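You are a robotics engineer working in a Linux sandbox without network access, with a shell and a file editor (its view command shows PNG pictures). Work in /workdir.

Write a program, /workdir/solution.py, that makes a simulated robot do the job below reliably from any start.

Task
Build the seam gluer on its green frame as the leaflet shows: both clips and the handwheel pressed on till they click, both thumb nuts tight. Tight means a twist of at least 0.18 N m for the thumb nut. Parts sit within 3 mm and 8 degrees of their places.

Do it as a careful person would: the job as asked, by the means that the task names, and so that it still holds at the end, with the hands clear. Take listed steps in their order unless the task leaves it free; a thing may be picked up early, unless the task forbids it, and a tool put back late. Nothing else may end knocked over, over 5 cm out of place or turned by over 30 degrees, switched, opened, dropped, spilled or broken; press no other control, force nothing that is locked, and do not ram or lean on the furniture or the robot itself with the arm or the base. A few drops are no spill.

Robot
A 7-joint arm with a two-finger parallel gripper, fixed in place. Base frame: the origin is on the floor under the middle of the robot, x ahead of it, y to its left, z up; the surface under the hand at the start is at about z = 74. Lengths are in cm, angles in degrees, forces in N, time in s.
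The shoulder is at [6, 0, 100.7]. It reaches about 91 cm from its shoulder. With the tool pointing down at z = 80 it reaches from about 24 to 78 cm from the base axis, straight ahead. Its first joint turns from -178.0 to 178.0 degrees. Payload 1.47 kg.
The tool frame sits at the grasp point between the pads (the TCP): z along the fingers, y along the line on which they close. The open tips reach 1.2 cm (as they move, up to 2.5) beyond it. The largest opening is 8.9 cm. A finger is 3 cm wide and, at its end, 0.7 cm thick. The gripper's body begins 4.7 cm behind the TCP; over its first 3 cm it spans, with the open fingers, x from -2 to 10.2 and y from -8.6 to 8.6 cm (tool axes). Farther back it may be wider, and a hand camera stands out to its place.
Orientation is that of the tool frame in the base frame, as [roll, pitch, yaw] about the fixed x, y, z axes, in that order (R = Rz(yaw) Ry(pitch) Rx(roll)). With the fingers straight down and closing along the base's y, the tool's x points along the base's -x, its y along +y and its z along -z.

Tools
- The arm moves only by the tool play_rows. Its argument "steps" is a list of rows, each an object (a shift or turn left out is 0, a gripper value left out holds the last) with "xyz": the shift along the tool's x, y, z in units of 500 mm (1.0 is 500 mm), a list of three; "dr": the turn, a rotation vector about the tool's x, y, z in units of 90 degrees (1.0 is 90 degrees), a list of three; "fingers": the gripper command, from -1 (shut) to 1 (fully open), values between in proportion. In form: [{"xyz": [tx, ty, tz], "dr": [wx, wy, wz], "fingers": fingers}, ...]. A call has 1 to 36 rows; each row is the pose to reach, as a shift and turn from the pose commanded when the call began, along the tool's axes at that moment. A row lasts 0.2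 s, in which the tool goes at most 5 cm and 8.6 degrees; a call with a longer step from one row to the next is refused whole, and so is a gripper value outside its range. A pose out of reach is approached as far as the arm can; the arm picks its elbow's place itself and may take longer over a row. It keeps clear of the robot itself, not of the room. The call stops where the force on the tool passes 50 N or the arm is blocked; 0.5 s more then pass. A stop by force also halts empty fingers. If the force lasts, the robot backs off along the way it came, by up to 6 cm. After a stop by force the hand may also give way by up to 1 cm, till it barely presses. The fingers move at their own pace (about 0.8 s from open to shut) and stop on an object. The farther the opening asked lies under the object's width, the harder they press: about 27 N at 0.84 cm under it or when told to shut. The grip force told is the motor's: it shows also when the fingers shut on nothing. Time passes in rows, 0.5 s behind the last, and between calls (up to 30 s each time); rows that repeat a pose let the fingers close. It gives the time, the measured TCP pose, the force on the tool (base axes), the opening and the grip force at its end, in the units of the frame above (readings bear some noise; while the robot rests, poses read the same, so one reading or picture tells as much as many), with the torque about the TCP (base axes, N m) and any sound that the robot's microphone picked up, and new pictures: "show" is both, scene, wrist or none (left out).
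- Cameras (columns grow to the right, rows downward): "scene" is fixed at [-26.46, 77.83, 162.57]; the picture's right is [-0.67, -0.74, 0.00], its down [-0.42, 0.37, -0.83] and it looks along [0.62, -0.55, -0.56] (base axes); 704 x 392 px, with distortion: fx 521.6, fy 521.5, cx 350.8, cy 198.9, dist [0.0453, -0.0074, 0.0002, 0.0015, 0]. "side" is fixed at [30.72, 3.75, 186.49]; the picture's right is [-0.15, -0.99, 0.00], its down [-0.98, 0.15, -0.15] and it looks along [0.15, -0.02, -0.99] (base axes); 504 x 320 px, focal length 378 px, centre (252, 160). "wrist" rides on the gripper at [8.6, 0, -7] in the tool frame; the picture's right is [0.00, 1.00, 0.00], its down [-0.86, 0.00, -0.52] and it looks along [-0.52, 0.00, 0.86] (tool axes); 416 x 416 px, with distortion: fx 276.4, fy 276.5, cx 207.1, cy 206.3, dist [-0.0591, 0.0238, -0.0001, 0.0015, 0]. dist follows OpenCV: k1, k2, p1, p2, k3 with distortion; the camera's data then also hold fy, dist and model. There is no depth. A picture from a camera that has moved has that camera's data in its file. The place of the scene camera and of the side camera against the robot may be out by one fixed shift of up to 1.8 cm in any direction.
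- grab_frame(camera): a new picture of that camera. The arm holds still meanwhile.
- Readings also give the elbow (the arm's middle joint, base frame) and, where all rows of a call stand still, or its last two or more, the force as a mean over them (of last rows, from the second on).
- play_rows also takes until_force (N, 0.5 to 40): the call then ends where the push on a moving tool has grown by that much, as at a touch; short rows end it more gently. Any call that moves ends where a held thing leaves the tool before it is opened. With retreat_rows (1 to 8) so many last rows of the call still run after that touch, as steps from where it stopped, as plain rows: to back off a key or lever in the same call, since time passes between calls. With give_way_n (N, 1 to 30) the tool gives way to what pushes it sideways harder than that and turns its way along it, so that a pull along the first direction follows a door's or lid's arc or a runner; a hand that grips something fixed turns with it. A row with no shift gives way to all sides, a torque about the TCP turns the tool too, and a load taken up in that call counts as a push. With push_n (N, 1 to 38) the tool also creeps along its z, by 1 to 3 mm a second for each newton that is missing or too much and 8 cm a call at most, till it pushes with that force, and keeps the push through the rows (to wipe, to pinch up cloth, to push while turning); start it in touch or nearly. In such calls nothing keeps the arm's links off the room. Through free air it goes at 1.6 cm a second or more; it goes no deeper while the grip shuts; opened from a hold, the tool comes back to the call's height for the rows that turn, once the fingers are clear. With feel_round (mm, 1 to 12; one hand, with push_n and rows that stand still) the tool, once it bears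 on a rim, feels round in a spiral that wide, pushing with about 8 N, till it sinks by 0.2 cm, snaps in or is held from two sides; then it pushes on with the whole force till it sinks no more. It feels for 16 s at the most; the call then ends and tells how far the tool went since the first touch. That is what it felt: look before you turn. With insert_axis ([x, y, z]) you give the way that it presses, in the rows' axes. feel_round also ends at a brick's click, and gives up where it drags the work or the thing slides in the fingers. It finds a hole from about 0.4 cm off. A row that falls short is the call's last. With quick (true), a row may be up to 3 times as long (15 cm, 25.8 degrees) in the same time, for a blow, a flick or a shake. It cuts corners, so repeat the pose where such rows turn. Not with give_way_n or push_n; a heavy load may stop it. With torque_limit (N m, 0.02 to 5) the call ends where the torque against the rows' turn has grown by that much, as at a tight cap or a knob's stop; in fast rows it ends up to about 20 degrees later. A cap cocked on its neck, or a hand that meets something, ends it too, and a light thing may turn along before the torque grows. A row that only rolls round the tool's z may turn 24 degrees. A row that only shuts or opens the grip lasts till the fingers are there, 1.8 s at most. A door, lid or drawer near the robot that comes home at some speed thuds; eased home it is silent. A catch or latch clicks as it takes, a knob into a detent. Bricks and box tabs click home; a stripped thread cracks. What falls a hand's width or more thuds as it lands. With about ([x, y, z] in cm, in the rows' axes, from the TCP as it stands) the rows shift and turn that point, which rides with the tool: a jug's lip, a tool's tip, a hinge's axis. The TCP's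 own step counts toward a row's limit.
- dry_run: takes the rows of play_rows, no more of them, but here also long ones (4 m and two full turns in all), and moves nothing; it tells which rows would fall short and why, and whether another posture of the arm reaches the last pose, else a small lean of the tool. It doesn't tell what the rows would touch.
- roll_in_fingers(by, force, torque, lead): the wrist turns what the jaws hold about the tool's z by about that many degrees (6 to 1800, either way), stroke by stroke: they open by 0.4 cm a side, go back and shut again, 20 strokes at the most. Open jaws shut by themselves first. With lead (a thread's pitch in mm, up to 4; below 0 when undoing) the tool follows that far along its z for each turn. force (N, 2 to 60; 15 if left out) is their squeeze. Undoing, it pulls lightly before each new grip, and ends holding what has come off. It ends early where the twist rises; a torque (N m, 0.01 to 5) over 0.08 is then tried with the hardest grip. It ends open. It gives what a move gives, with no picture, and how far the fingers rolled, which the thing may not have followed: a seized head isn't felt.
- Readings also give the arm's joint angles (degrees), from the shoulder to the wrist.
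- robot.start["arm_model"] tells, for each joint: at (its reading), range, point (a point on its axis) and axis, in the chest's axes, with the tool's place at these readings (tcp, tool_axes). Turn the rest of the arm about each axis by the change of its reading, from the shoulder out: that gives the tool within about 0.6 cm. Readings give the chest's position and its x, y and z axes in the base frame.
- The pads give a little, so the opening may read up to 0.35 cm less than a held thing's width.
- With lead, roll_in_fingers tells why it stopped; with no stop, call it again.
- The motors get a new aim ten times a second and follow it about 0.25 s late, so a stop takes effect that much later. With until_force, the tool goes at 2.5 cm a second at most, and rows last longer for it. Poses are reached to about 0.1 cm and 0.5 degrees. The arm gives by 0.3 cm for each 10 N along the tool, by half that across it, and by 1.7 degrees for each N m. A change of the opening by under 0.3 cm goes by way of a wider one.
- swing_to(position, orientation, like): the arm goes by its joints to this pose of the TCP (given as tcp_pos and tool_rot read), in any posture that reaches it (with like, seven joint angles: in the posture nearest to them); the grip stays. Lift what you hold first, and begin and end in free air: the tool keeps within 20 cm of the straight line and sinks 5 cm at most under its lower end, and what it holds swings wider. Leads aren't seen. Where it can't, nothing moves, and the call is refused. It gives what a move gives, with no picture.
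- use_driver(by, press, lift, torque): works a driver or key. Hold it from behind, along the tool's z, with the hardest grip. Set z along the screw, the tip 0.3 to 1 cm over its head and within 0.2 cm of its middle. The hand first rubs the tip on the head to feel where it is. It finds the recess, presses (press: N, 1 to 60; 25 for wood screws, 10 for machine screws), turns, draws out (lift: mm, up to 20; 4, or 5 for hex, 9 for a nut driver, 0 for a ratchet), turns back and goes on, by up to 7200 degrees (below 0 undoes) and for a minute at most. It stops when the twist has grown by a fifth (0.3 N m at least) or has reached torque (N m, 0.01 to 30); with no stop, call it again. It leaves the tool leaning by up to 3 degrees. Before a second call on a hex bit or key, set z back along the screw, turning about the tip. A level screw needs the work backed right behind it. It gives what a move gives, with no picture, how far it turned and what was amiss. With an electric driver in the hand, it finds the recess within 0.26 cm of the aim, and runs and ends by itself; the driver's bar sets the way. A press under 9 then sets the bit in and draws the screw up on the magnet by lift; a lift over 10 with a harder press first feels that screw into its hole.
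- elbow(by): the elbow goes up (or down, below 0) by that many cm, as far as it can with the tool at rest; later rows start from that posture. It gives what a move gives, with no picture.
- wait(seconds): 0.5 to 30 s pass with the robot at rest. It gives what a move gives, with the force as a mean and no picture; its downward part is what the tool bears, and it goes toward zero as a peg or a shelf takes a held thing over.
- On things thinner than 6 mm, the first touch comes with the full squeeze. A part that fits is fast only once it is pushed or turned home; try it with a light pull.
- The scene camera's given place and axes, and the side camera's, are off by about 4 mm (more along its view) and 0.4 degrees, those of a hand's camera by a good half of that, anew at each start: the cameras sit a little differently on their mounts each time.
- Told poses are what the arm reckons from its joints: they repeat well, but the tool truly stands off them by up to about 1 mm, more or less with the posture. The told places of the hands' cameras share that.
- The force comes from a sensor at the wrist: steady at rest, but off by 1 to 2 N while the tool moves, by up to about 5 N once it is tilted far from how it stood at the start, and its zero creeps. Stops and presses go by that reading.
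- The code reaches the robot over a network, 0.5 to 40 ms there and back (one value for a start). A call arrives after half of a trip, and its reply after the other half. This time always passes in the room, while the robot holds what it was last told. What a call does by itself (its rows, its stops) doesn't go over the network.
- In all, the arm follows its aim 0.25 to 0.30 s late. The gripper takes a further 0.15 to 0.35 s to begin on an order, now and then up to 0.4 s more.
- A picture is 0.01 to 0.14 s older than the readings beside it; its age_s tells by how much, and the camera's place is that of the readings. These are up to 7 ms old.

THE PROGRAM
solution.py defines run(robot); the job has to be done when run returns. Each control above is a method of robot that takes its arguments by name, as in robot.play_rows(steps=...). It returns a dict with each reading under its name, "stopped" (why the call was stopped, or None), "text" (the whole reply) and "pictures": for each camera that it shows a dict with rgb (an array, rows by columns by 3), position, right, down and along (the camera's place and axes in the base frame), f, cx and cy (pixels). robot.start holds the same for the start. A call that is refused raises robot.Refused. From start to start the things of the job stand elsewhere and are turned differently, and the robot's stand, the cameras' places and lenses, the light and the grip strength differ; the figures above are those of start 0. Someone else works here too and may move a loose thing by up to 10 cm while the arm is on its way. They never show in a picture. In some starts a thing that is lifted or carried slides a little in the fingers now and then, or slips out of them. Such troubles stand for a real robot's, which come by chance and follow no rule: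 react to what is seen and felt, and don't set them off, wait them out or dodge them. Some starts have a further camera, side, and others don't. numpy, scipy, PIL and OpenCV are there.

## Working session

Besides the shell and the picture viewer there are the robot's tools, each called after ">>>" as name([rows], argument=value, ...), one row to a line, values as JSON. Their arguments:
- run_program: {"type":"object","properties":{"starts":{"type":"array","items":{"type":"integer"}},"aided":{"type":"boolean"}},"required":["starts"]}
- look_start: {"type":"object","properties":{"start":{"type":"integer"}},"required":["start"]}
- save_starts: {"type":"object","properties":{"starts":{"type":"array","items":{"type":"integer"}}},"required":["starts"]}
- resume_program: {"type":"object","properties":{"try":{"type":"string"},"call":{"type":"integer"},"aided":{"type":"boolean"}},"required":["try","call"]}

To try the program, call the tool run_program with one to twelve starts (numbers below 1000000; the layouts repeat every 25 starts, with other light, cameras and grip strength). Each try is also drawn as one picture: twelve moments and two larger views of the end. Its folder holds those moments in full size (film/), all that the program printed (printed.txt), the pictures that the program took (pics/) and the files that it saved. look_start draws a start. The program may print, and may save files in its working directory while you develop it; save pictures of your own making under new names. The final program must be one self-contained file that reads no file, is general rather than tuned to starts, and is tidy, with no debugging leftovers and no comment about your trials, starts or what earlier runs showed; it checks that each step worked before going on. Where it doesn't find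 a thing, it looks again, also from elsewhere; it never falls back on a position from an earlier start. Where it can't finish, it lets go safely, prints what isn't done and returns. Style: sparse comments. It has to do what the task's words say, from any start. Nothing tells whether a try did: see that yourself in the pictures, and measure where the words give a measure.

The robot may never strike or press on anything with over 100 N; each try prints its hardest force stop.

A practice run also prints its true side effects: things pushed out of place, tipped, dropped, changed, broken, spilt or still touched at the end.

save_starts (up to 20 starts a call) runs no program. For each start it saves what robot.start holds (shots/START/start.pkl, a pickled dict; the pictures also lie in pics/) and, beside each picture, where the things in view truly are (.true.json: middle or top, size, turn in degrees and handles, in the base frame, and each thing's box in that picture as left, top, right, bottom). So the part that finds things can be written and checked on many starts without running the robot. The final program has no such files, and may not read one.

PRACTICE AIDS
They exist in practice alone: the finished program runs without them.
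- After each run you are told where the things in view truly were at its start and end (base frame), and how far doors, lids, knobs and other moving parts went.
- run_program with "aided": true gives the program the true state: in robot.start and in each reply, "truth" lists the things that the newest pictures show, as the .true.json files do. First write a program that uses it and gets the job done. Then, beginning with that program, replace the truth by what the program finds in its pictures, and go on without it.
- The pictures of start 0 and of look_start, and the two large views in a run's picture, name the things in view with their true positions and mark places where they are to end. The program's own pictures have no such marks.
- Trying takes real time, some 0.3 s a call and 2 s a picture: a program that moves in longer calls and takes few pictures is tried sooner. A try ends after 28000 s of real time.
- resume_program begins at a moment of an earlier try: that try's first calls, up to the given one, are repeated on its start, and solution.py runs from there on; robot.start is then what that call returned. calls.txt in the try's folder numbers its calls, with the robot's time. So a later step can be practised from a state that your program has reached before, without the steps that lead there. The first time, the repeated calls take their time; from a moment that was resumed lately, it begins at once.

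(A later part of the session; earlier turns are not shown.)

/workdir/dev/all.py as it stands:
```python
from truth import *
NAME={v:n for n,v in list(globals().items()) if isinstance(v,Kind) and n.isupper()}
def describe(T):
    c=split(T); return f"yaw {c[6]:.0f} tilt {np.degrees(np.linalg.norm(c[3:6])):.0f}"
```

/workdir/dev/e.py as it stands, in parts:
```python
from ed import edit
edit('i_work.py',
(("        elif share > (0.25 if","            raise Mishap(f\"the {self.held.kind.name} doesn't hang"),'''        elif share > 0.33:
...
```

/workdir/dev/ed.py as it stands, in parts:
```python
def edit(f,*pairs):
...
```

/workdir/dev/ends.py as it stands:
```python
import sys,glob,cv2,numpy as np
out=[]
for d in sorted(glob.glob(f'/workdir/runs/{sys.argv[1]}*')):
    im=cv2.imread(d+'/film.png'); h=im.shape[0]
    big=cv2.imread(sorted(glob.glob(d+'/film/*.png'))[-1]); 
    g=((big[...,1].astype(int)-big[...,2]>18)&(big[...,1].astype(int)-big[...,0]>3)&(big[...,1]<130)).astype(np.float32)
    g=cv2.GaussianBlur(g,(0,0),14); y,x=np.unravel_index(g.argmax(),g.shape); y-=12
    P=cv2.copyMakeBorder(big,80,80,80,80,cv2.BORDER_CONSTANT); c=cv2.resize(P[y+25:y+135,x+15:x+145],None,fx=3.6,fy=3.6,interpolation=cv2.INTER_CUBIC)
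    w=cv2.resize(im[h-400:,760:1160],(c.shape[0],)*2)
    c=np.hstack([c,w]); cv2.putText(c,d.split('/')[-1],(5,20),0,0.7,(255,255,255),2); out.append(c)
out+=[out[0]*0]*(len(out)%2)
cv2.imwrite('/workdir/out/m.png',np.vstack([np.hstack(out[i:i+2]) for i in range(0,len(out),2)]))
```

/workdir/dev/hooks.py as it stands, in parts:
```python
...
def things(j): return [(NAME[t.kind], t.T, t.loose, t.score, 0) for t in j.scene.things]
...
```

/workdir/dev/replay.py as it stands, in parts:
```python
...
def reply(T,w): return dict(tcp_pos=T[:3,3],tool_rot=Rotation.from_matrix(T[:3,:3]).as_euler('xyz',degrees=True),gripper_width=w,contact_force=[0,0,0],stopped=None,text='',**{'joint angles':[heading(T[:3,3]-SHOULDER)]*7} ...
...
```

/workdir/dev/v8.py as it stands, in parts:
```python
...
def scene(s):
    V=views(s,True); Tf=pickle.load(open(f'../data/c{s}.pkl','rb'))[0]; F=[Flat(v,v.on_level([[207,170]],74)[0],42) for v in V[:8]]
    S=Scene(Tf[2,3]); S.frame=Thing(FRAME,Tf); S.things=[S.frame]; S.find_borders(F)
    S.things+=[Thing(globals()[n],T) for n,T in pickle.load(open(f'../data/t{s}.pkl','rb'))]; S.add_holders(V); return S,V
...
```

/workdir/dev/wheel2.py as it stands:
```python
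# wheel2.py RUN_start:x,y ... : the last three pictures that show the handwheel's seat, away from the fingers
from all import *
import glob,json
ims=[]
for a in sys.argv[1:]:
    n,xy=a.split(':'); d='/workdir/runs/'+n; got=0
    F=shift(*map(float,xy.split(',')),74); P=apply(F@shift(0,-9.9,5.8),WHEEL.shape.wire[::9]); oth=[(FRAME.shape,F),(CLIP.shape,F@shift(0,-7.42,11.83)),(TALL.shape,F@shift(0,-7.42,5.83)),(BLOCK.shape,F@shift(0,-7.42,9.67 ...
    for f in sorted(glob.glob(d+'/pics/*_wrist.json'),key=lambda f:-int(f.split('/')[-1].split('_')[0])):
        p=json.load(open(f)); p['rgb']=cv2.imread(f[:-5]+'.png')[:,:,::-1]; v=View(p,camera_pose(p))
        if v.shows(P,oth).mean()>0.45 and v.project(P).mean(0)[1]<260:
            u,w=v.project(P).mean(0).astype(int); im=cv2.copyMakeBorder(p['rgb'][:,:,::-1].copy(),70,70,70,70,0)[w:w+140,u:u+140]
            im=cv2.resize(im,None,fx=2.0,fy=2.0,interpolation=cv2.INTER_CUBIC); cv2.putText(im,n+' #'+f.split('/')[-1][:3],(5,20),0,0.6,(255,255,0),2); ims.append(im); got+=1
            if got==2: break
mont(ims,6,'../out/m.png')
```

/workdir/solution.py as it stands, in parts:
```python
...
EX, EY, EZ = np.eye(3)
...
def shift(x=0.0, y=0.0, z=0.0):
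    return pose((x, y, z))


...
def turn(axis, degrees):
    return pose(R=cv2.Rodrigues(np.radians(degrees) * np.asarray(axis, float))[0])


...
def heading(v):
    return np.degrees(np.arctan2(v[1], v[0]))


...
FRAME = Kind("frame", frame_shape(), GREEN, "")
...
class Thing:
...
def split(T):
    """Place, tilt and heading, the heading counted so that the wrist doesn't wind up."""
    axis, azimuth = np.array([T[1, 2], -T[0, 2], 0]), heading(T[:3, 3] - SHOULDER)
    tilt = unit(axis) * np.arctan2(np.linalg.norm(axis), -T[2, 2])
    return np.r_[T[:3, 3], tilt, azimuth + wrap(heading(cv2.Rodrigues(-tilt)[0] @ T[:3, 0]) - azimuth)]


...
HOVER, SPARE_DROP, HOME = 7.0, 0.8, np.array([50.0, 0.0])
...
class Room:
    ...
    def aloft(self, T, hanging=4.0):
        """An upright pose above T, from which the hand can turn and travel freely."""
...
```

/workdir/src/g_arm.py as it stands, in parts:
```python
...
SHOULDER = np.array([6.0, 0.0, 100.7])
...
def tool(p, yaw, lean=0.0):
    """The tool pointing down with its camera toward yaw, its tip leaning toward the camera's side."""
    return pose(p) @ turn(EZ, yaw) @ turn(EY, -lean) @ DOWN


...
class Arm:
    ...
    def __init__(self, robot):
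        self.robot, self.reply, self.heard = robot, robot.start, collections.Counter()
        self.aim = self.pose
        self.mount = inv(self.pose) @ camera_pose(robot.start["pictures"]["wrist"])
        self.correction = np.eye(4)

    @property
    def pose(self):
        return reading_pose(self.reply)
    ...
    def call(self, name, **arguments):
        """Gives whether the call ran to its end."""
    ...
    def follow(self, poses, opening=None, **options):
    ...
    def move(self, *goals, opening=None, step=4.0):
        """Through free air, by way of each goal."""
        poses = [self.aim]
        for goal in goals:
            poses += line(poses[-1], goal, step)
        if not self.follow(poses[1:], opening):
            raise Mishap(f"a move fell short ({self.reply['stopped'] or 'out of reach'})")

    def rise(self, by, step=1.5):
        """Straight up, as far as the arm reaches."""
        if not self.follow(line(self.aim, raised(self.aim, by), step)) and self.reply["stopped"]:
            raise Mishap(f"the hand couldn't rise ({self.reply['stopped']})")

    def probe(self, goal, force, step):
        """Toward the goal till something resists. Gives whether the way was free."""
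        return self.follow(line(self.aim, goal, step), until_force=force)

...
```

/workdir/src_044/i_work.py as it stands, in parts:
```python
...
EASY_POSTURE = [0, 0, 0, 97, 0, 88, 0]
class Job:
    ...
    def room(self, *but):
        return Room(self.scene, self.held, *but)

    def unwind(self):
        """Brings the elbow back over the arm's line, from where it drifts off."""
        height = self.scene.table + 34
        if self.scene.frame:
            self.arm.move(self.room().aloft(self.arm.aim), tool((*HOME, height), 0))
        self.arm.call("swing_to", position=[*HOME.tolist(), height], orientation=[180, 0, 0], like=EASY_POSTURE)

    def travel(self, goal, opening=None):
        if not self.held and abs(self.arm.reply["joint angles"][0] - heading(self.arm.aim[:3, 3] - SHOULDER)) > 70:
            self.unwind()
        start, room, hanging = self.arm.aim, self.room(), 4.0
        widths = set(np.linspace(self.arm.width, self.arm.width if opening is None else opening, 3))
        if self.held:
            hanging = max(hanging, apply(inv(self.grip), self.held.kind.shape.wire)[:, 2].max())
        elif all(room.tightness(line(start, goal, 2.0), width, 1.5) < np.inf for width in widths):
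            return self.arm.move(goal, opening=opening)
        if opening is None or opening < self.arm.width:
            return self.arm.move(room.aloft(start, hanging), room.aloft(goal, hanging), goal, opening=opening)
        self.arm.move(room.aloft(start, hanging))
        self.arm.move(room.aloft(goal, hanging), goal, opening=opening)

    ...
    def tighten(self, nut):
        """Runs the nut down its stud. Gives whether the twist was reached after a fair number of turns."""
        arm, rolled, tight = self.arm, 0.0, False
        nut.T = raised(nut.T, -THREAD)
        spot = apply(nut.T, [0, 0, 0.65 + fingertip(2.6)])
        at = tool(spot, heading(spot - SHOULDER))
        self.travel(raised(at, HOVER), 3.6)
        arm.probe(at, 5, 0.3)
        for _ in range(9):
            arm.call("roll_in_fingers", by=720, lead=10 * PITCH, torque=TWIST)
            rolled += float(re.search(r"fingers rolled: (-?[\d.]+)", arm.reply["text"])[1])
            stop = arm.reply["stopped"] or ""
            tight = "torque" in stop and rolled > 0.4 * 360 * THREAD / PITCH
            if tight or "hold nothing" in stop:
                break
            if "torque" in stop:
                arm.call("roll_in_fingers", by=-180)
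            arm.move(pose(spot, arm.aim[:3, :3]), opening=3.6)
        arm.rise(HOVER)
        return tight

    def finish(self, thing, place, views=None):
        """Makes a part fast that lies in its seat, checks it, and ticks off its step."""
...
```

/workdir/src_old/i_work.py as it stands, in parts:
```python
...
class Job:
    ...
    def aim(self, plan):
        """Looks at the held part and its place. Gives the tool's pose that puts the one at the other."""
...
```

```bash
cd /workdir; sed -n 1300,1375p solution.py; cat dev/replay.py; python - <<'E'
import cv2,numpy as np,glob
f=sorted(glob.glob('runs/044_start42/film/*.png'))
cv2.imwrite('out/m.png',np.hstack([cv2.imread(x) for x in f[-2:]]))
E
```

```text
def holds(face, across, tip):
    """Whether a pad covers this face well, on both sides of the part's middle."""
    inside = np.minimum(1.5 - abs(face[:, 0]), tip - face[:, 2])
    return inside.max() > 0.27 and across[inside > 0].min() < 0.3 and across[inside > 0].max() > -0.3


def room_between(P, boxes):
    """The least distance from points to boxes, up to 2."""
    room = 2.0
    for low, high in boxes:
        Q = P[(P[:, 2] > low[2] - room) & (P[:, 2] < high[2] + room)]
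        outside = np.maximum(np.maximum(low - Q, Q - high), 0)
        room = np.sqrt(np.einsum("ij,ij->i", outside, outside).min(initial=room ** 2))
    return room


class Room:
    """What the hand has to keep clear of."""

    def __init__(self, scene, *but):
        self.scene = scene
        self.clouds = [apply(t.T, t.kind.shape.cloud) for t in scene.things if t not in but]
        self.bounds = np.array([(P.min(0) - 2, P.max(0) + 2) for P in self.clouds])
        self.cloud = np.vstack(self.clouds)
        self.tall = cKDTree(self.cloud[self.cloud[:, 2] > scene.table + 3][::4])

    def clearance(self, T, opening):
        boxes = hand_boxes(opening)
        points = apply(T, corners(boxes))
        forearm = wrist(T) + np.outer((0, 5, 10, 15, 20), unit(SHOULDER - wrist(T)))
        outer = np.vstack([*points, *(points[:4] + points[4:]) / 2, forearm[0] + 6 * np.array([EX, EY, -EY])])
        if outer[:, 2].min() < self.scene.table + 0.03 or self.scene.bordered(outer).any():
            return 0.0
        if self.tall.query(forearm, distance_upper_bound=6)[0].min() < 6:
            return 0.0
        low, high = points.min(0), points.max(0)
        close = np.all((low[:, None] < self.bounds[:, 1]) & (high[:, None] > self.bounds[:, 0]), 2)
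        room = 2.0
        for P, which in zip(self.clouds, close.T):
            if which.any():
                room = min(room, room_between(apply(inv(T), P[P[:, 2] > low[which, 2].min() - 2]), boxes[which]))
        return room

    def tightness(self, poses, opening, least=0.08):
        """The cost of passing through these poses."""
        narrowest = np.inf
        for T in poses:
            narrowest = min(narrowest, self.clearance(T, opening))
            if narrowest < least or strain(T) == np.inf:
                return np.inf
        return 3 * max(0.5 - narrowest, 0)

    def failures(self, T):
        """How often about this pose has been tried in vain."""
        return sum(gap(S, T) < 0.9 and angle(S, T) < 25 for S in self.scene.shunned)

    def aloft(self, T, hanging=4.0):
        """An upright pose above T, from which the hand can turn and travel freely."""
        c = split(T)
        c[2:6] = max(c[2], self.scene.table + 15.5 + hanging), 0, 0, 0
        ring = np.c_[circle(0, 0, 13.5), np.full(16, -2.0)]
        for _ in range(40):
            if np.linalg.norm(wrist(join(c)) - SHOULDER) > 63 or self.scene.bordered(c[:3] + ring).any():
                c[:2] += unit(HOME - c[:2])
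        return join(c)

    def way_up(self, T, height, way=EZ):
        poses = [pose(s * way) @ T for s in np.linspace(0, height, int(height / 2.5) + 2)]
        return poses + line(poses[-1], self.aloft(poses[-1]), 5.0)[:-1]

    def ways_out(self, thing, at):
        """Directions along the pads in which a part may be drawn from where it lies, each with a cost."""
        up, P = unit(EZ - at[2, 1] * at[:3, 1]), apply(thing.T, thing.kind.shape.cloud[::4])
        if not (self.scene.lodged(thing) or self.scene.in_frame(thing.middle, 4.5)):
import sys,glob,json,pickle,time
exec(''.join(open(f).read() for f in sorted(glob.glob('/workdir/src/*.py'))))
np.set_printoptions(precision=2,suppress=True,linewidth=200)
NAME={v:n for n,v in list(globals().items()) if isinstance(v,Kind) and n.isupper()}
def rundir(r): return glob.glob(f'/workdir/runs/{r}*')[0]
def pic(r,n):
    f=f'{rundir(r)}/pics/{n:03d}_wrist'; p=json.load(open(f+'.json')); p['rgb']=cv2.imread(f+'.png')[:,:,::-1]; return p
def numbers(r): return sorted(int(f.split('/')[-1].split('_')[0]) for f in glob.glob(rundir(r)+'/pics/*_wrist.json'))
MOUNT=pose((8.6,0,-7),np.array([[0,1,0],[-0.857,0,-0.515],[-0.515,0,0.857]]).T)
U,_,V=np.linalg.svd(MOUNT[:3,:3]); MOUNT[:3,:3]=U@V
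def reply(T,w): return dict(tcp_pos=T[:3,3],tool_rot=Rotation.from_matrix(T[:3,:3]).as_euler('xyz',degrees=True),gripper_width=w,contact_force=[0,0,0],stopped=None,text='',**{'joint angles':[heading(T[:3,3]-SHOULDER)]*7})
class Fake:
    Refused=KeyError
    def __init__(s,r):
        s.r,s.ns=r,numbers(r); p=pic(r,s.ns.pop(0)); s.T=camera_pose(p)@inv(MOUNT); s.start=dict(reply(s.T,8.88),pictures=dict(wrist=p))
    def play_rows(s,steps,**k):
        q=steps[-1]; s.T=s.job.arm.aim@pose(np.array(q['xyz'])*50,cv2.Rodrigues(np.array(q['dr'])*np.pi/2)[0]); return reply(s.T,8.88)
    def swing_to(s,position,**k): s.T=tool(position,0); return reply(s.T,8.88)
    def grab_frame(s,camera):
        s.n=s.ns.pop(0); p=pic(s.r,s.n); s.off=gap(camera_pose(p)@inv(MOUNT),s.T); return dict(pictures=dict(wrist=p))
def surveyed(r):
    f=f'/tmp/sv_{r}.pkl'
    if not glob.glob(f):
        F=Fake(r); j=F.job=Job(F); j.survey(); print('last picture',F.n,'off',F.off)
        pickle.dump(dict(things=[(NAME[t.kind],t.T,t.score) for t in j.scene.things],borders=[(s.prisms[0].lo,s.prisms[0].hi,s.prisms[0].rings[0],T) for s,T in j.scene.borders],table=j.scene.table,correction=j.arm.correction),open(f,'wb'))
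    D=pickle.load(open(f,'rb')); S=Scene(D['table']); S.borders=[(Shape([Prism(1,a,b,ring)],99),T) for a,b,ring,T in D['borders']]
    S.things=[Thing(globals()[n],T,sc) for n,T,sc in D['things']]; S.frame=S.things[0]
    def view(n,w=8.9):
        p=pic(r,n); c=camera_pose(p); return View(p,c@D['correction'],c@inv(MOUNT),finger_screen(w))
    return S,view
if __name__=='__main__':
    S,view=surveyed(sys.argv[1])
    for t in S.things: print(NAME[t.kind],t.middle,f'{t.score:.2f}',round(heading(t.T[:3,1])))
```

View /workdir/out/m.png

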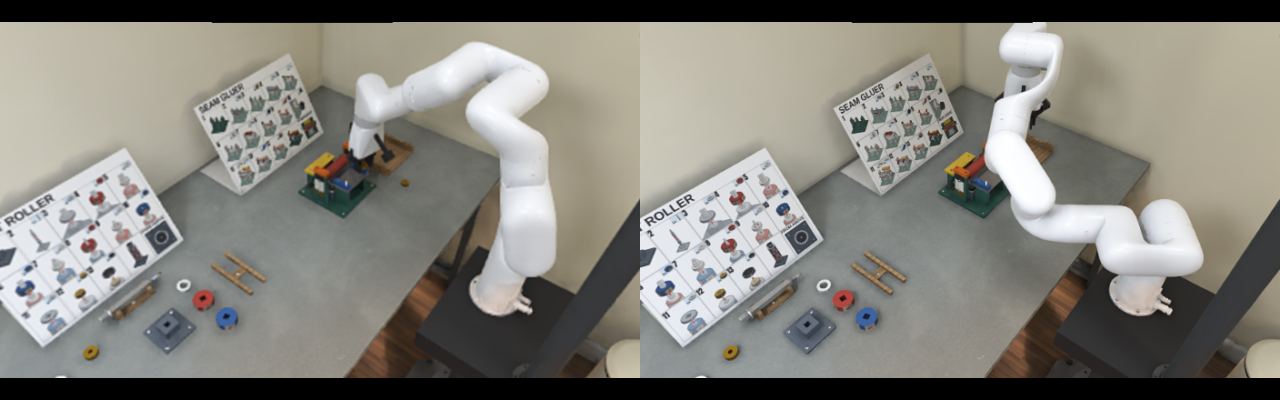

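```bash
cd /workdir/dev; export OMP_NUM_THREADS=1; grep -h " roll " ../runs/034_start*/log.txt | cut -c1-260 | head -24; python - <<'E'
from ed import edit
edit('g_arm.py',('''    def probe(self, goal, force, step):
''','''    def unroll(self):
        """Turns the last joint back to the middle of its range, the way it came."""
        roll = self.reply["joint angles"][6]
        self.follow([self.aim @ turn(EZ, -a) for a in np.linspace(0, roll, int(abs(roll) / 7.5) + 2)[1:]])

    def probe(self, goal, force, step):
'''),
('''        self.correction = np.eye(4)

    @property
    def pose''','''        self.correction, self.cramped = np.eye(4), False

    @property
    def pose'''),
('''        if not self.follow(poses[1:], opening):
''','''        if not self.follow(poses[1:], opening):
            self.cramped = not self.reply["stopped"]
'''))
edit('i_work.py',('''        """Brings the elbow back over the arm's line, from where it drifts off."""
        height = self.scene.table + 34
        if self.scene.frame:
            self.arm.move(self.room().aloft(self.arm.aim), tool((*HOME, height), 0))
        self.arm.call("swing_to", position=[*HOME.tolist(), height], orientation=[180, 0, 0], like=EASY_POSTURE)
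''','''        """Brings the wrist and the elbow back to an easy posture, from where they drift off."""
        arm, height = self.arm, self.scene.table + 34
        if self.scene.frame:
            arm.move(self.room().aloft(arm.aim))
            arm.unroll()
            arm.move(tool((*HOME, height), 0))
        arm.call("swing_to", position=[*HOME.tolist(), height], orientation=[180, 0, 0], like=EASY_POSTURE)
        arm.cramped = False
'''),
('''        if not self.held and abs(self.arm.reply["joint angles"][0] - heading(self.arm.aim[:3, 3] - SHOULDER)) > 70:
''','''        drift = abs(self.arm.reply["joint angles"][0] - heading(self.arm.aim[:3, 3] - SHOULDER))
        if not self.held and (drift > 70 or self.arm.cramped):
'''),
('''            arm.move(pose(spot, arm.aim[:3, :3]), opening=3.6)
        arm.rise(HOVER)
''','''            arm.move(pose(spot, arm.aim[:3, :3]), opening=3.6)
            arm.unroll()
        arm.rise(HOVER)
        arm.unroll()
'''))
E
python build.py final; cd ..; diff runs/044_start42/solution.py solution.py; cp solution.py /tmp/final.py
cat >> solution.py <<'E'


def run(robot):
    job = Job(robot); arm = job.arm
    say = lambda s: print(s, arm.pose[:3, 3].round(1), 'heading', round(heading(arm.pose[:3, 0])), np.round(arm.reply['joint angles']), arm.reply['elbow'], arm.reply['stopped'])
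    job.unwind(); say('home')
    job.scene.things = [Thing(FRAME, shift(62, -6.7, 74))]; job.scene.frame = job.scene.things[0]
    arm.move(tool((55, -11, 100), -13)); say('over')
    for k in range(2):
        arm.follow([arm.aim @ turn(EZ, 7.5 * i) for i in range(1, 14)]); say('wound')
    for k in range(3):
        try:
            job.travel(tool((46, -22, 98), -28), 5.5); say('there'); break
        except Mishap as m:
            say(str(m))
    arm.follow([arm.aim @ turn(EZ, 7.5 * i) for i in range(1, 22)]); say('wound')
    arm.unroll(); say('unrolled'); arm.unroll(); say('unrolled')
E
```

```text
   #343 t761 roll 0 {'by': 720, 'lead': 1.0, 'torque': 0.25} -> [-6.83 -4.47 12.07] yaw 5.1 tilt [0.4 0.3] F[-0.2 -0.1 -0.2] w3.85 q[ 2  3  0 45  0] fingers rolled: 720.0 | strokes: 6
   #345 t814 roll 0 {'by': 720, 'lead': 1.0, 'torque': 0.25} -> [-6.86 -4.53 12.09] yaw 4.9 tilt [1.4 0.3] F[-0.2 -0.3 -0.2] w3.85 q[ 2  2  2 45 -2] fingers rolled: 720.0 | strokes: 6
   #347 t867 roll 0 {'by': 720, 'lead': 1.0, 'torque': 0.25} -> [-6.94 -4.56 12.08] yaw 5.3 tilt [2.1 0.3] F[-0.2  0.1 -0.2] w3.96 q[ 2  2  3 45 -3] fingers rolled: 720.0 | strokes: 6
   #349 t881 roll 0 {'by': 720, 'lead': 1.0, 'torque': 0.25} -> [-6.88 -4.51 12.41] yaw -7.0 tilt [1.7 0.4] F[-0.5  0.1 -0.3] w3.85 q[ 3  2  2 46 10] fingers rolled: 1.0 | strokes: 2 | stopped: the twist at the wrist rose to the torque asked for
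   #368 t972 roll 0 {'by': 720, 'lead': 1.0, 'torque': 0.25} -> [-6.9   4.35 12.19] yaw 15.7 tilt [-0.4 -0.2] F[-0.4 -0.6 -0.1] w3.85 q[ 6 10 -2 46  2] fingers rolled: 720.0 | strokes: 6
   #370 t1024 roll 0 {'by': 720, 'lead': 1.0, 'torque': 0.25} -> [-6.91  4.34 12.15] yaw 15.9 tilt [-0.7 -0.3] F[-0.6 -0.4 -0.2] w3.85 q[ 8  9 -2 46  2] fingers rolled: 720.0 | strokes: 6
   #372 t1079 roll 0 {'by': 720, 'lead': 1.0, 'torque': 0.25} -> [-6.9   4.38 12.12] yaw 15.5 tilt [-1.  -0.3] F[-0.3 -0.4 -0.2] w3.85 q[ 8  8 -3 46  3] fingers rolled: 720.0 | strokes: 6
   #374 t1093 roll 0 {'by': 720, 'lead': 1.0, 'torque': 0.25} -> [-6.91  4.37 12.35] yaw -10.4 tilt [-0.8 -0.3] F[-0.3 -0.5 -0.2] w3.85 q[10  7 -2 46 28] fingers rolled: 10.0 | strokes: 2 | stopped: the twist at the wrist rose to the torque asked for
   #382 t830 roll 0 {'by': 720, 'lead': 1.0, 'torque': 0.25} -> [-6.91 -4.36 12.07] yaw -8.4 tilt [ 0.5 -0.1] F[-0.3 -0.4  0.2] w3.84 q[-5 -3  1 45  0] fingers rolled: 720.0 | strokes: 6
   #384 t883 roll 0 {'by': 720, 'lead': 1.0, 'torque': 0.25} -> [-6.89 -4.39 12.08] yaw -8.9 tilt [ 1.1 -0.2] F[-0.4 -0.6  0.1] w3.84 q[-4 -4  2 45 -1] fingers rolled: 720.0 | strokes: 6
   #386 t936 roll 0 {'by': 720, 'lead': 1.0, 'torque': 0.25} -> [-6.93 -4.38 12.08] yaw -9.1 tilt [ 1.  -0.3] F[-0.3 -0.4  0.5] w3.91 q[-4 -4  2 45  0] fingers rolled: 720.0 | strokes: 6
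   #388 t950 roll 0 {'by': 720, 'lead': 1.0, 'torque': 0.25} -> [-6.92 -4.36 12.39] yaw -20.3 tilt [0.9 0. ] F[-0.1 -0.9 -0.1] w3.84 q[-4 -4  2 45 11] fingers rolled: 1.0 | strokes: 2 | stopped: the twist at the wrist rose to the torque asked for
   #407 t1040 roll 0 {'by': 720, 'lead': 1.0, 'torque': 0.25} -> [-6.91  4.45 12.13] yaw 3.8 tilt [-0.2 -0.6] F[ 0.  -0.9  0.6] w3.80 q[-3  6 -1 44  0] fingers rolled: 720.0 | strokes: 6
   #409 t1091 roll 0 {'by': 720, 'lead': 1.0, 'torque': 0.25} -> [-6.9   4.45 12.1 ] yaw 3.6 tilt [-0.7 -1. ] F[ 0.2 -0.8  0.4] w3.80 q[ 0  4 -1 43  1] fingers rolled: 720.0 | strokes: 6
   #411 t1144 roll 0 {'by': 720, 'lead': 1.0, 'torque': 0.25} -> [-6.91  4.45 12.15] yaw 3.4 tilt [-0.8 -1.6] F[ 0.  -0.5  0.4] w3.84 q[ 2  2 -2 43  2] fingers rolled: 720.0 | strokes: 6
   #413 t1158 roll 0 {'by': 720, 'lead': 1.0, 'torque': 0.25} -> [-6.87  4.42 12.35] yaw -17.7 tilt [-0.7 -1.6] F[ 0.  -0.4  0.1] w3.84 q[ 2  2 -1 43 22] fingers rolled: 10.0 | strokes: 2 | stopped: the twist at the wrist rose to the torque asked for
   #480 t1005 roll 0 {'by': 720, 'lead': 1.0, 'torque': 0.25} -> [-6.84 -4.37 12.1 ] yaw -1.4 tilt [-0.5 -0.5] F[0.4 0.4 0.2] w3.80 q[ 0 -1  0 47  1] fingers rolled: 720.0 | strokes: 6
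   #482 t1056 roll 0 {'by': 720, 'lead': 1.0, 'torque': 0.25} -> [-6.84 -4.34 12.04] yaw -2.0 tilt [-1.2 -0.9] F[0.7 0.5 0. ] w3.80 q[ 0 -1 -1 46  2] fingers rolled: 720.0 | strokes: 6
   #484 t1109 roll 0 {'by': 720, 'lead': 1.0, 'torque': 0.25} -> [-6.88 -4.32 12.04] yaw -2.4 tilt [-1.8 -1.1] F[ 0.6  0.4 -0.1] w3.84 q[ 0 -1 -2 45  4] fingers rolled: 720.0 | strokes: 6
   #486 t1124 roll 0 {'by': 720, 'lead': 1.0, 'torque': 0.25} -> [-6.88 -4.35 12.36] yaw -23.4 tilt [-1.6 -1.1] F[0.3 0.3 0. ] w3.84 q[ 2 -3 -1 46 24] fingers rolled: 10.0 | strokes: 2 | stopped: the twist at the wrist rose to the torque asked for
   #504 t1201 roll 0 {'by': 720, 'lead': 1.0, 'torque': 0.25} -> [-6.88  4.43 12.18] yaw 8.3 tilt [-0.5 -0.2] F[ 0.5  0.3 -0.1] w3.80 q[ 5  4 -2 48  2] fingers rolled: 720.0 | strokes: 6
   #506 t1254 roll 0 {'by': 720, 'lead': 1.0, 'torque': 0.25} -> [-6.81  4.44 12.1 ] yaw 7.7 tilt [-1.  -0.4] F[0.6 0.3 0.1] w3.80 q[ 6  4 -3 47  4] fingers rolled: 720.0 | strokes: 6
   #508 t1306 roll 0 {'by': 720, 'lead': 1.0, 'torque': 0.25} -> [-6.79  4.46 12.12] yaw 7.4 tilt [-1.1 -0.7] F[0.4 0.5 0.3] w3.84 q[ 6  4 -3 47  4] fingers rolled: 720.0 | strokes: 6
   #510 t1320 roll 0 {'by': 720, 'lead': 1.0, 'torque': 0.25} -> [-6.88  4.43 12.33] yaw -14.1 tilt [-1.  -0.8] F[0.3 0.2 0.1] w3.84 q[ 8  2 -2 47 25] fingers rolled: 11.0 | strokes: 2 | stopped: the twist at the wrist rose to the torque asked for
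1120c1120
<         self.correction = np.eye(4)
---
>         self.correction, self.cramped = np.eye(4), False
1166a1167
>             self.cramped = not self.reply["stopped"]
1173a1175,1179
>     def unroll(self):
>         """Turns the last joint back to the middle of its range, the way it came."""
>         roll = self.reply["joint angles"][6]
>         self.follow([self.aim @ turn(EZ, -a) for a in np.linspace(0, roll, int(abs(roll) / 7.5) + 2)[1:]])
> 
1611,1612c1617,1618
<         """Brings the elbow back over the arm's line, from where it drifts off."""
<         height = self.scene.table + 34
---
>         """Brings the wrist and the elbow back to an easy posture, from where they drift off."""
>         arm, height = self.arm, self.scene.table + 34
1614,1615c1620,1624
<             self.arm.move(self.room().aloft(self.arm.aim), tool((*HOME, height), 0))
<         self.arm.call("swing_to", position=[*HOME.tolist(), height], orientation=[180, 0, 0], like=EASY_POSTURE)
---
>             arm.move(self.room().aloft(arm.aim))
>             arm.unroll()
>             arm.move(tool((*HOME, height), 0))
>         arm.call("swing_to", position=[*HOME.tolist(), height], orientation=[180, 0, 0], like=EASY_POSTURE)
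>         arm.cramped = False
1618c1627,1628
<         if not self.held and abs(self.arm.reply["joint angles"][0] - heading(self.arm.aim[:3, 3] - SHOULDER)) > 70:
---
>         drift = abs(self.arm.reply["joint angles"][0] - heading(self.arm.aim[:3, 3] - SHOULDER))
>         if not self.held and (drift > 70 or self.arm.cramped):
2024a2035
>             arm.unroll()
2025a2037
>         arm.unroll()
```

>>> run_program(starts=[42], aided=true)

```text
start 42: the program ran to its end; ended at 40 s after 13 calls; force stops 0; side effects: none; picture: runs/045_start42/film.png
truly, at the start (base frame, cm): low bronze bearing middle [61.1, 14.5, 74.9], turned -60.0 degrees; low bronze bearing middle [47.4, 8.9, 74.9], turned 33.0 degrees; tall white bearing middle [73.7, 22.0, 75.9], turned 92.0 degrees; tall white bearing middle [54.1, 7.2, 75.9], turned 167.0 degrees; black pressure block middle [49.2, 17.1, 75.0], turned 177.0 degrees; black pressure block middle [44.0, 42.1, 75.0], turned -109.0 degrees; steel paste roller middle [54.4, -31.3, 77.5], turned 0.0 degrees; red rubber roller middle [61.9, -30.2, 77.5], turned 0.0 degrees; brass metering rod middle [68.4, -29.1, 77.4], turned 0.0 degrees; paste pan middle [76.1, -6.9, 75.8], turned -122.0 degrees; feed table middle [52.6, 33.2, 75.1], turned -95.0 degrees; yellow delivery plate middle [69.5, 30.8, 75.4], turned -89.0 degrees; blue side guide middle [73.6, 42.0, 74.6], turned -74.0 degrees; blue side guide middle [54.0, 16.4, 74.6], turned -163.0 degrees; orange clip middle [62.2, 7.5, 74.7], turned 177.0 degrees; thumb nut middle [45.7, -21.9, 74.7], turned -153.0 degrees
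truly, at the end (base frame, cm): low bronze bearing middle [61.1, 14.5, 74.9], turned -60.0 degrees; low bronze bearing middle [47.4, 8.9, 74.9], turned 33.0 degrees; tall white bearing middle [73.7, 22.0, 75.9], turned 92.0 degrees; tall white bearing middle [54.1, 7.2, 75.9], turned 167.0 degrees; black pressure block middle [49.2, 17.1, 75.0], turned 177.0 degrees; black pressure block middle [44.0, 42.1, 75.0], turned -109.0 degrees; steel paste roller middle [54.4, -31.3, 77.5], turned 0.0 degrees; red rubber roller middle [61.9, -30.2, 77.5], turned 0.0 degrees; brass metering rod middle [68.4, -29.1, 77.4], turned 0.0 degrees; paste pan middle [76.1, -6.9, 75.8], turned -122.0 degrees; feed table middle [52.6, 33.2, 75.1], turned -95.0 degrees; yellow delivery plate middle [69.5, 30.8, 75.4], turned -89.0 degrees; blue side guide middle [73.6, 42.0, 74.6], turned -74.0 degrees; blue side guide middle [54.0, 16.4, 74.6], turned -163.0 degrees; orange clip middle [62.2, 7.5, 74.7], turned 177.0 degrees; thumb nut middle [45.7, -21.9, 74.7], turned -153.0 degrees
home [ 50.   0. 108.] heading 0 [ -0.  -8.   0. 107.   0.  81.   0.] [7.3, 0.0, 130.39] None
over [ 55.  -11.   99.9] heading -13 [ -7.   5.  -6. 105.   0.  70.  -0.] [13.81, -1.49, 129.4] None
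wound [ 54.9 -11.   99.9] heading -110 [ -3.   5. -10. 106.   1.  70.  97.] [13.79, -1.3, 129.39] None
wound [ 55. -11. 100.] heading 152 [  56.   56. -102.  101.   54.   94.  158.] [23.63, 16.72, 117.89] None
a move fell short (out of reach) [ 53.3 -13.   99.4] heading 119 [  31.  100. -136.  102.   92.  136.  176.] [33.11, 12.32, 99.41] None
there [ 46.1 -21.9  97.9] heading -28 [-12.  -3. -17. 118.  -1.  65.  -0.] [9.1, -2.22, 130.19] None
wound [ 46.1 -22.   97.9] heading 175 [-16.  -3. -13. 118.  -1.  65. 157.] [9.2, -2.1, 130.2] None
unrolled [ 46.1 -22.   97.8] heading -28 [-12.  -3. -16. 118.  -1.  65.   0.] [9.31, -2.19, 130.2] None
unrolled [ 46.1 -22.   97.8] heading -28 [-12.  -3. -16. 118.  -1.  65.   0.] [9.31, -2.19, 130.2] None
```

```bash
cd /workdir; cp /tmp/final.py solution.py
```

```text
(no output)
```

```bash
cd /workdir; cat src/*.py | cmp - solution.py && echo same; awk 'length>120' solution.py | wc -l; grep -c "^def run" solution.py; cp -r src src_046
```

```text
same
0
1
```

>>> run_program(starts=[42,46,48,49,50,51])

```text
start 42: the program ran to its end; ended at 3167 s after 966 calls; force stops 0; side effects: gl nut0 on the floor; picture: runs/046_start42/film.png
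truly, at the start (base frame, cm): low bronze bearing middle [61.1, 14.5, 74.9], turned -60.0 degrees; low bronze bearing middle [47.4, 8.9, 74.9], turned 33.0 degrees; tall white bearing middle [73.7, 22.0, 75.9], turned 92.0 degrees; tall white bearing middle [54.1, 7.2, 75.9], turned 167.0 degrees; black pressure block middle [49.2, 17.1, 75.0], turned 177.0 degrees; black pressure block middle [44.0, 42.1, 75.0], turned -109.0 degrees; steel paste roller middle [54.4, -31.3, 77.5], turned 0.0 degrees; red rubber roller middle [61.9, -30.2, 77.5], turned 0.0 degrees; brass metering rod middle [68.4, -29.1, 77.4], turned 0.0 degrees; paste pan middle [76.1, -6.9, 75.8], turned -122.0 degrees; feed table middle [52.6, 33.2, 75.1], turned -95.0 degrees; yellow delivery plate middle [69.5, 30.8, 75.4], turned -89.0 degrees; blue side guide middle [73.6, 42.0, 74.6], turned -74.0 degrees; blue side guide middle [54.0, 16.4, 74.6], turned -163.0 degrees; orange clip middle [62.2, 7.5, 74.7], turned 177.0 degrees; thumb nut middle [45.7, -21.9, 74.7], turned -153.0 degrees
truly, at the end (base frame, cm): low bronze bearing middle [62.0, 0.7, 78.9], turned -90.0 degrees; low bronze bearing middle [62.0, -14.1, 78.9], turned 90.0 degrees; tall white bearing middle [62.1, 0.7, 81.7], turned 90.0 degrees; tall white bearing middle [62.1, -14.2, 81.7], turned 90.0 degrees; black pressure block middle [62.1, -14.1, 84.7], turned 90.0 degrees; black pressure block middle [62.1, 0.7, 84.7], turned -90.0 degrees; steel paste roller middle [62.0, -7.7, 79.8], turned 0.0 degrees; red rubber roller middle [62.1, -6.8, 83.6], turned 0.0 degrees; brass metering rod middle [64.8, -5.6, 80.6], turned 0.0 degrees; paste pan middle [62.0, -6.7, 76.8], turned 90.0 degrees; feed table middle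 [56.5, -6.7, 81.7], turned 90.0 degrees; yellow delivery plate middle [68.2, -6.7, 81.4], turned 90.0 degrees; blue side guide middle [56.5, -2.3, 82.6], turned -90.0 degrees; blue side guide middle [56.5, -11.1, 82.6], turned -90.0 degrees; orange clip middle [62.0, -14.1, 86.5], turned 90.0 degrees; thumb nut middle [-117.1, 429.1, 1.3], turned -24.0 degrees
a move fell short (stopped in row 7: the held thing left the tool; the commanded pose is now the measured one); trying again
a move fell short (stopped in row 10: the held thing left the tool; the commanded pose is now the measured one); trying again
a move fell short (stopped in row 5: the held thing left the tool; the commanded pose is now the measured one); trying again
the thumb nut doesn't sit right; trying again
the grip on the thumb nut failed; trying again
the thumb nut doesn't sit right; trying again
the thumb nut doesn't sit right; trying again
the thumb nut slipped; trying again
no thumb nut is in sight; trying again
the thumb nut slipped; trying again
no thumb nut is in sight; trying again
no thumb nut is in sight; trying again
no thumb nut is in sight; trying again
Stopped: the thumb nut couldn't be seated. Not done: thumb nut

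start 46: the program ran to its end; ended at 1019 s after 363 calls; force stops 0; side effects: none; picture: runs/046_start46/film.png
truly, at the start (base frame, cm): low bronze bearing middle [37.8, 13.8, 74.9], turned -131.0 degrees; low bronze bearing middle [60.4, 32.1, 74.9], turned 2.0 degrees; tall white bearing middle [53.7, 19.1, 75.9], turned 115.0 degrees; tall white bearing middle [79.3, 38.2, 75.9], turned -93.0 degrees; black pressure block middle [42.7, 3.8, 75.0], turned 51.0 degrees; black pressure block middle [47.3, 16.1, 75.0], turned -21.0 degrees; steel paste roller middle [49.4, -21.3, 77.5], turned 0.0 degrees; red rubber roller middle [56.9, -20.2, 77.5], turned 0.0 degrees; brass metering rod middle [63.4, -19.1, 77.4], turned 0.0 degrees; paste pan middle [66.3, 19.1, 75.8], turned 136.0 degrees; feed table middle [46.2, 46.7, 75.0], turned -108.0 degrees; yellow delivery plate middle [73.0, 37.0, 74.4], turned -90.0 degrees; blue side guide middle [55.5, 26.8, 74.6], turned 178.0 degrees; blue side guide middle [68.0, 38.7, 74.6], turned -6.0 degrees; orange clip middle [72.7, -19.9, 74.7], turned -163.0 degrees; thumb nut middle [32.7, -15.3, 74.7], turned -139.0 degrees
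truly, at the end (base frame, cm): low bronze bearing middle [57.0, -4.2, 78.9], turned -90.0 degrees; low bronze bearing middle [57.0, 10.7, 78.9], turned -90.0 degrees; tall white bearing middle [57.1, -4.1, 81.7], turned 90.0 degrees; tall white bearing middle [57.0, 10.7, 81.7], turned 90.0 degrees; black pressure block middle [57.0, -4.2, 84.7], turned -90.0 degrees; black pressure block middle [57.0, 10.7, 84.7], turned -90.0 degrees; steel paste roller middle [57.0, 2.3, 79.8], turned 0.0 degrees; red rubber roller middle [57.1, 3.3, 83.6], turned 0.0 degrees; brass metering rod middle [59.8, 4.3, 80.6], turned 0.0 degrees; paste pan middle [57.0, 3.3, 76.8], turned 90.0 degrees; feed table middle [51.5, 3.3, 81.7], turned -90.0 degrees; yellow delivery plate middle [63.2, 3.2, 81.4], turned 90.0 degrees; blue side guide middle [51.5, -1.1, 82.6], turned 90.0 degrees; blue side guide middle [51.5, 7.7, 82.6], turned -90.0 degrees; orange clip middle [57.0, 10.7, 86.5], turned -90.0 degrees; thumb nut middle [50.1, 7.7, 83.9], turned -158.0 degrees

start 48: the program ran to its end; ended at 1840 s after 588 calls; force stops 0; side effects: none; picture: runs/046_start48/film.png
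truly, at the start (base frame, cm): low bronze bearing middle [76.2, 18.4, 74.9], turned 46.0 degrees; low bronze bearing middle [52.1, 6.6, 74.9], turned -122.0 degrees; tall white bearing middle [49.5, 21.0, 75.9], turned 168.0 degrees; tall white bearing middle [35.1, 19.9, 75.9], turned -178.0 degrees; black pressure block middle [41.3, -4.9, 75.0], turned -74.0 degrees; black pressure block middle [33.5, 6.4, 75.0], turned 176.0 degrees; steel paste roller middle [49.4, -31.3, 77.5], turned 0.0 degrees; red rubber roller middle [56.9, -30.2, 77.5], turned 0.0 degrees; brass metering rod middle [63.4, -29.1, 77.4], turned 0.0 degrees; paste pan middle [69.3, 8.7, 75.8], turned -75.0 degrees; feed table middle [52.8, 36.2, 75.7], turned -90.0 degrees; yellow delivery plate middle [64.7, 25.6, 74.4], turned -97.0 degrees; blue side guide middle [55.1, 13.5, 74.6], turned 170.0 degrees; blue side guide middle [37.9, 31.6, 74.6], turned 2.0 degrees; orange clip middle [68.0, -16.1, 74.7], turned 6.0 degrees; thumb nut middle [51.8, -18.0, 74.7], turned 100.0 degrees
truly, at the end (base frame, cm): low bronze bearing middle [57.0, 0.7, 78.9], turned -90.0 degrees; low bronze bearing middle [57.0, -14.1, 78.9], turned 90.0 degrees; tall white bearing middle [57.0, 0.7, 81.7], turned 90.0 degrees; tall white bearing middle [57.0, -14.1, 81.7], turned 90.0 degrees; black pressure block middle [57.0, -14.1, 84.7], turned -90.0 degrees; black pressure block middle [57.0, 0.7, 84.7], turned 90.0 degrees; steel paste roller middle [57.0, -7.7, 79.8], turned 0.0 degrees; red rubber roller middle [57.0, -6.7, 83.6], turned 0.0 degrees; brass metering rod middle [59.8, -5.7, 80.6], turned 0.0 degrees; paste pan middle [57.0, -6.7, 76.8], turned -90.0 degrees; feed table middle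 [51.5, -6.7, 81.7], turned 89.0 degrees; yellow delivery plate middle [63.2, -6.7, 81.4], turned 90.0 degrees; blue side guide middle [51.6, -11.1, 82.6], turned 90.0 degrees; blue side guide middle [51.5, -2.4, 82.6], turned -90.0 degrees; orange clip middle [57.0, -14.1, 86.5], turned 90.0 degrees; thumb nut middle [50.1, -11.1, 83.9], turned 111.0 degrees
a move fell short (stopped in row 5: the held thing left the tool; the commanded pose is now the measured one); trying again
a move fell short (stopped in row 7: the held thing left the tool; the commanded pose is now the measured one); trying again
a move fell short (stopped in row 16: the held thing left the tool; the commanded pose is now the measured one); trying again
a move fell short (stopped in row 8: the held thing left the tool; the commanded pose is now the measured one); trying again
the thumb nut doesn't sit right; trying again
the thumb nut isn't where it was; trying again

start 49: the program ran to its end; ended at 1115 s after 383 calls; force stops 0; side effects: none; picture: runs/046_start49/film.png
truly, at the start (base frame, cm): low bronze bearing middle [68.4, 19.0, 74.9], turned 114.0 degrees; low bronze bearing middle [69.5, 28.0, 74.9], turned -33.0 degrees; tall white bearing middle [58.9, 35.9, 75.9], turned 17.0 degrees; tall white bearing middle [62.1, 16.5, 75.9], turned 128.0 degrees; black pressure block middle [72.0, 33.9, 75.0], turned 65.0 degrees; black pressure block middle [36.2, 11.9, 75.0], turned 136.0 degrees; steel paste roller middle [49.4, -21.3, 77.5], turned 0.0 degrees; red rubber roller middle [56.9, -20.2, 77.5], turned 0.0 degrees; brass metering rod middle [63.4, -19.1, 77.4], turned 0.0 degrees; paste pan middle [52.2, 23.1, 75.8], turned -16.0 degrees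; feed table middle [48.7, 34.9, 74.3], turned -86.0 degrees; yellow delivery plate middle [63.4, 45.1, 75.8], turned -85.0 degrees; blue side guide middle [72.0, 47.3, 74.6], turned -96.0 degrees; blue side guide middle [40.9, 49.1, 74.6], turned 74.0 degrees; orange clip middle [39.3, -6.6, 74.7], turned 4.0 degrees; thumb nut middle [72.4, 5.0, 74.7], turned 90.0 degrees
truly, at the end (base frame, cm): low bronze bearing middle [57.0, -4.1, 78.9], turned 90.0 degrees; low bronze bearing middle [57.0, 10.7, 78.9], turned -90.0 degrees; tall white bearing middle [57.1, 10.7, 81.7], turned -90.0 degrees; tall white bearing middle [57.1, -4.2, 81.7], turned 90.0 degrees; black pressure block middle [57.0, 10.7, 84.7], turned 90.0 degrees; black pressure block middle [57.0, -4.1, 84.7], turned 90.0 degrees; steel paste roller middle [57.0, 2.3, 79.8], turned 0.0 degrees; red rubber roller middle [57.1, 3.2, 83.6], turned 0.0 degrees; brass metering rod middle [59.8, 4.3, 80.6], turned -1.0 degrees; paste pan middle [57.0, 3.3, 76.8], turned -90.0 degrees; feed table middle [51.5, 3.2, 81.7], turned -90.0 degrees; yellow delivery plate middle [63.3, 3.3, 81.4], turned 90.0 degrees; blue side guide middle [51.6, 7.7, 82.6], turned -90.0 degrees; blue side guide middle [51.5, -1.1, 82.6], turned 90.0 degrees; orange clip middle [57.0, 10.7, 86.5], turned 90.0 degrees; thumb nut middle [50.1, -1.1, 83.9], turned 66.0 degrees

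start 50: the program ran to its end; ended at 1398 s after 499 calls; force stops 0; side effects: none; picture: runs/046_start50/film.png
truly, at the start (base frame, cm): low bronze bearing middle [36.7, 4.9, 74.9], turned -95.0 degrees; low bronze bearing middle [81.6, 21.3, 74.9], turned -66.0 degrees; tall white bearing middle [37.3, -12.2, 75.9], turned -20.0 degrees; tall white bearing middle [68.4, -3.3, 75.9], turned 4.0 degrees; black pressure block middle [46.1, 15.5, 75.0], turned 158.0 degrees; black pressure block middle [87.5, 20.4, 75.0], turned -162.0 degrees; steel paste roller middle [49.4, -31.3, 77.5], turned 0.0 degrees; red rubber roller middle [56.9, -30.2, 77.5], turned 0.0 degrees; brass metering rod middle [63.4, -29.1, 77.4], turned 0.0 degrees; paste pan middle [66.1, 18.9, 75.8], turned -98.0 degrees; feed table middle [53.3, 36.3, 75.7], turned -90.0 degrees; yellow delivery plate middle [68.9, 35.6, 74.4], turned -94.0 degrees; blue side guide middle [43.0, 24.2, 74.6], turned -131.0 degrees; blue side guide middle [53.9, 12.1, 74.6], turned 33.0 degrees; orange clip middle [39.3, -5.9, 74.7], turned 158.0 degrees; thumb nut middle [72.1, 3.0, 74.7], turned 4.0 degrees
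truly, at the end (base frame, cm): low bronze bearing middle [57.0, -14.1, 78.9], turned -90.0 degrees; low bronze bearing middle [57.0, 0.7, 78.9], turned 90.0 degrees; tall white bearing middle [57.0, 0.7, 81.7], turned -90.0 degrees; tall white bearing middle [57.1, -14.2, 81.7], turned 90.0 degrees; black pressure block middle [57.0, -14.1, 84.7], turned 90.0 degrees; black pressure block middle [57.0, 0.7, 84.7], turned -90.0 degrees; steel paste roller middle [57.0, -7.7, 79.8], turned 0.0 degrees; red rubber roller middle [57.0, -6.7, 83.6], turned 0.0 degrees; brass metering rod middle [59.8, -5.6, 80.6], turned 0.0 degrees; paste pan middle [57.0, -6.7, 76.8], turned 90.0 degrees; feed table middle [51.5, -6.8, 81.7], turned 90.0 degrees; yellow delivery plate middle [63.2, -6.7, 81.4], turned 90.0 degrees; blue side guide middle [51.5, -2.3, 82.6], turned -90.0 degrees; blue side guide middle [51.5, -11.2, 82.6], turned -90.0 degrees; orange clip middle [57.0, -14.1, 86.5], turned 90.0 degrees; thumb nut middle [50.1, -11.1, 83.9], turned -14.0 degrees

start 51: the program ran to its end; ended at 1032 s after 376 calls; force stops 0; side effects: none; picture: runs/046_start51/film.png
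truly, at the start (base frame, cm): low bronze bearing middle [57.8, 28.9, 74.9], turned 51.0 degrees; low bronze bearing middle [38.7, 3.7, 74.9], turned -112.0 degrees; tall white bearing middle [68.9, 1.0, 75.9], turned 125.0 degrees; tall white bearing middle [52.0, 26.0, 75.9], turned 50.0 degrees; black pressure block middle [44.7, 13.6, 75.0], turned 113.0 degrees; black pressure block middle [66.2, 16.5, 75.0], turned 71.0 degrees; steel paste roller middle [49.4, -26.3, 77.5], turned 0.0 degrees; red rubber roller middle [56.9, -25.2, 77.5], turned 0.0 degrees; brass metering rod middle [63.4, -24.1, 77.4], turned 0.0 degrees; paste pan middle [69.0, 28.3, 75.8], turned -19.0 degrees; feed table middle [53.3, 41.3, 75.7], turned -90.0 degrees; yellow delivery plate middle [64.0, 41.1, 75.8], turned -97.0 degrees; blue side guide middle [54.0, 15.6, 74.6], turned -113.0 degrees; blue side guide middle [32.5, 23.4, 74.6], turned 99.0 degrees; orange clip middle [55.0, -39.9, 74.7], turned 100.0 degrees; thumb nut middle [78.2, -38.9, 74.7], turned 143.0 degrees
truly, at the end (base frame, cm): low bronze bearing middle [57.0, 5.7, 78.9], turned 90.0 degrees; low bronze bearing middle [57.0, -9.2, 78.9], turned -90.0 degrees; tall white bearing middle [57.1, -9.2, 81.7], turned 90.0 degrees; tall white bearing middle [57.1, 5.7, 81.7], turned 90.0 degrees; black pressure block middle [57.1, -9.1, 84.7], turned 90.0 degrees; black pressure block middle [57.1, 5.7, 84.7], turned 90.0 degrees; steel paste roller middle [57.0, -2.7, 79.8], turned 0.0 degrees; red rubber roller middle [57.1, -1.8, 83.6], turned 180.0 degrees; brass metering rod middle [59.8, -0.6, 80.6], turned 0.0 degrees; paste pan middle [57.0, -1.7, 76.8], turned -90.0 degrees; feed table middle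 [51.5, -1.7, 81.7], turned -90.0 degrees; yellow delivery plate middle [63.3, -1.7, 81.4], turned -90.0 degrees; blue side guide middle [51.5, -6.1, 82.6], turned -90.0 degrees; blue side guide middle [51.6, 2.7, 82.6], turned 90.0 degrees; orange clip middle [57.0, 5.7, 86.5], turned 90.0 degrees; thumb nut middle [50.1, 2.7, 83.9], turned -150.0 degrees
```

```bash
cd /workdir; export OMP_NUM_THREADS=1; python - <<'E'
import glob,json,cv2,numpy as np
for d in sorted(glob.glob('runs/046_*')):
    L=[l.split() for l in open(d+'/calls.txt') if l[0].isdigit()]; T=[float(l[1]) for l in L]
    print(d[-7:],[(int(l[0]),round(T[i]-T[i-1])) for i,l in enumerate(L) if l[3].startswith('roll')])
E
cd dev; timeout 20 python ends.py 046; cp ../out/m.png ../out/e46.png; timeout 25 python wheel2.py 046_start46:57,3.3 046_start48:57,-6.7 046_start49:57,3.3 046_start50:57,-6.7 046_start51:57,-1.7; cd ..; cmp solution.py runs/046_start46/solution.py && echo same
```

```text
start42 [(454, 51), (457, 50), (460, 50), (463, 65), (466, 59), (469, 72), (472, 68), (475, 57), (478, 60), (514, 58), (515, 32), (518, 67), (519, 32), (522, 57), (549, 3), (700, 76), (703, 12), (704, 21), (707, 67), (710, 51), (713, 50)]
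start46 [(322, 51), (325, 52), (328, 52), (331, 14), (350, 52), (353, 51), (356, 51), (359, 13)]
start48 [(444, 52), (447, 52), (450, 51), (453, 14), (503, 28), (506, 29), (509, 51), (512, 55), (515, 58), (518, 30), (521, 28), (524, 28), (527, 29), (575, 51), (578, 51), (581, 53), (584, 13)]
start49 [(339, 52), (342, 52), (345, 52), (348, 14), (370, 52), (373, 52), (376, 53), (379, 13)]
start50 [(457, 52), (460, 52), (463, 52), (466, 13), (486, 52), (489, 52), (492, 51), (495, 13)]
start51 [(335, 51), (338, 51), (341, 51), (344, 12), (363, 52), (366, 52), (369, 51), (372, 12)]
same
```

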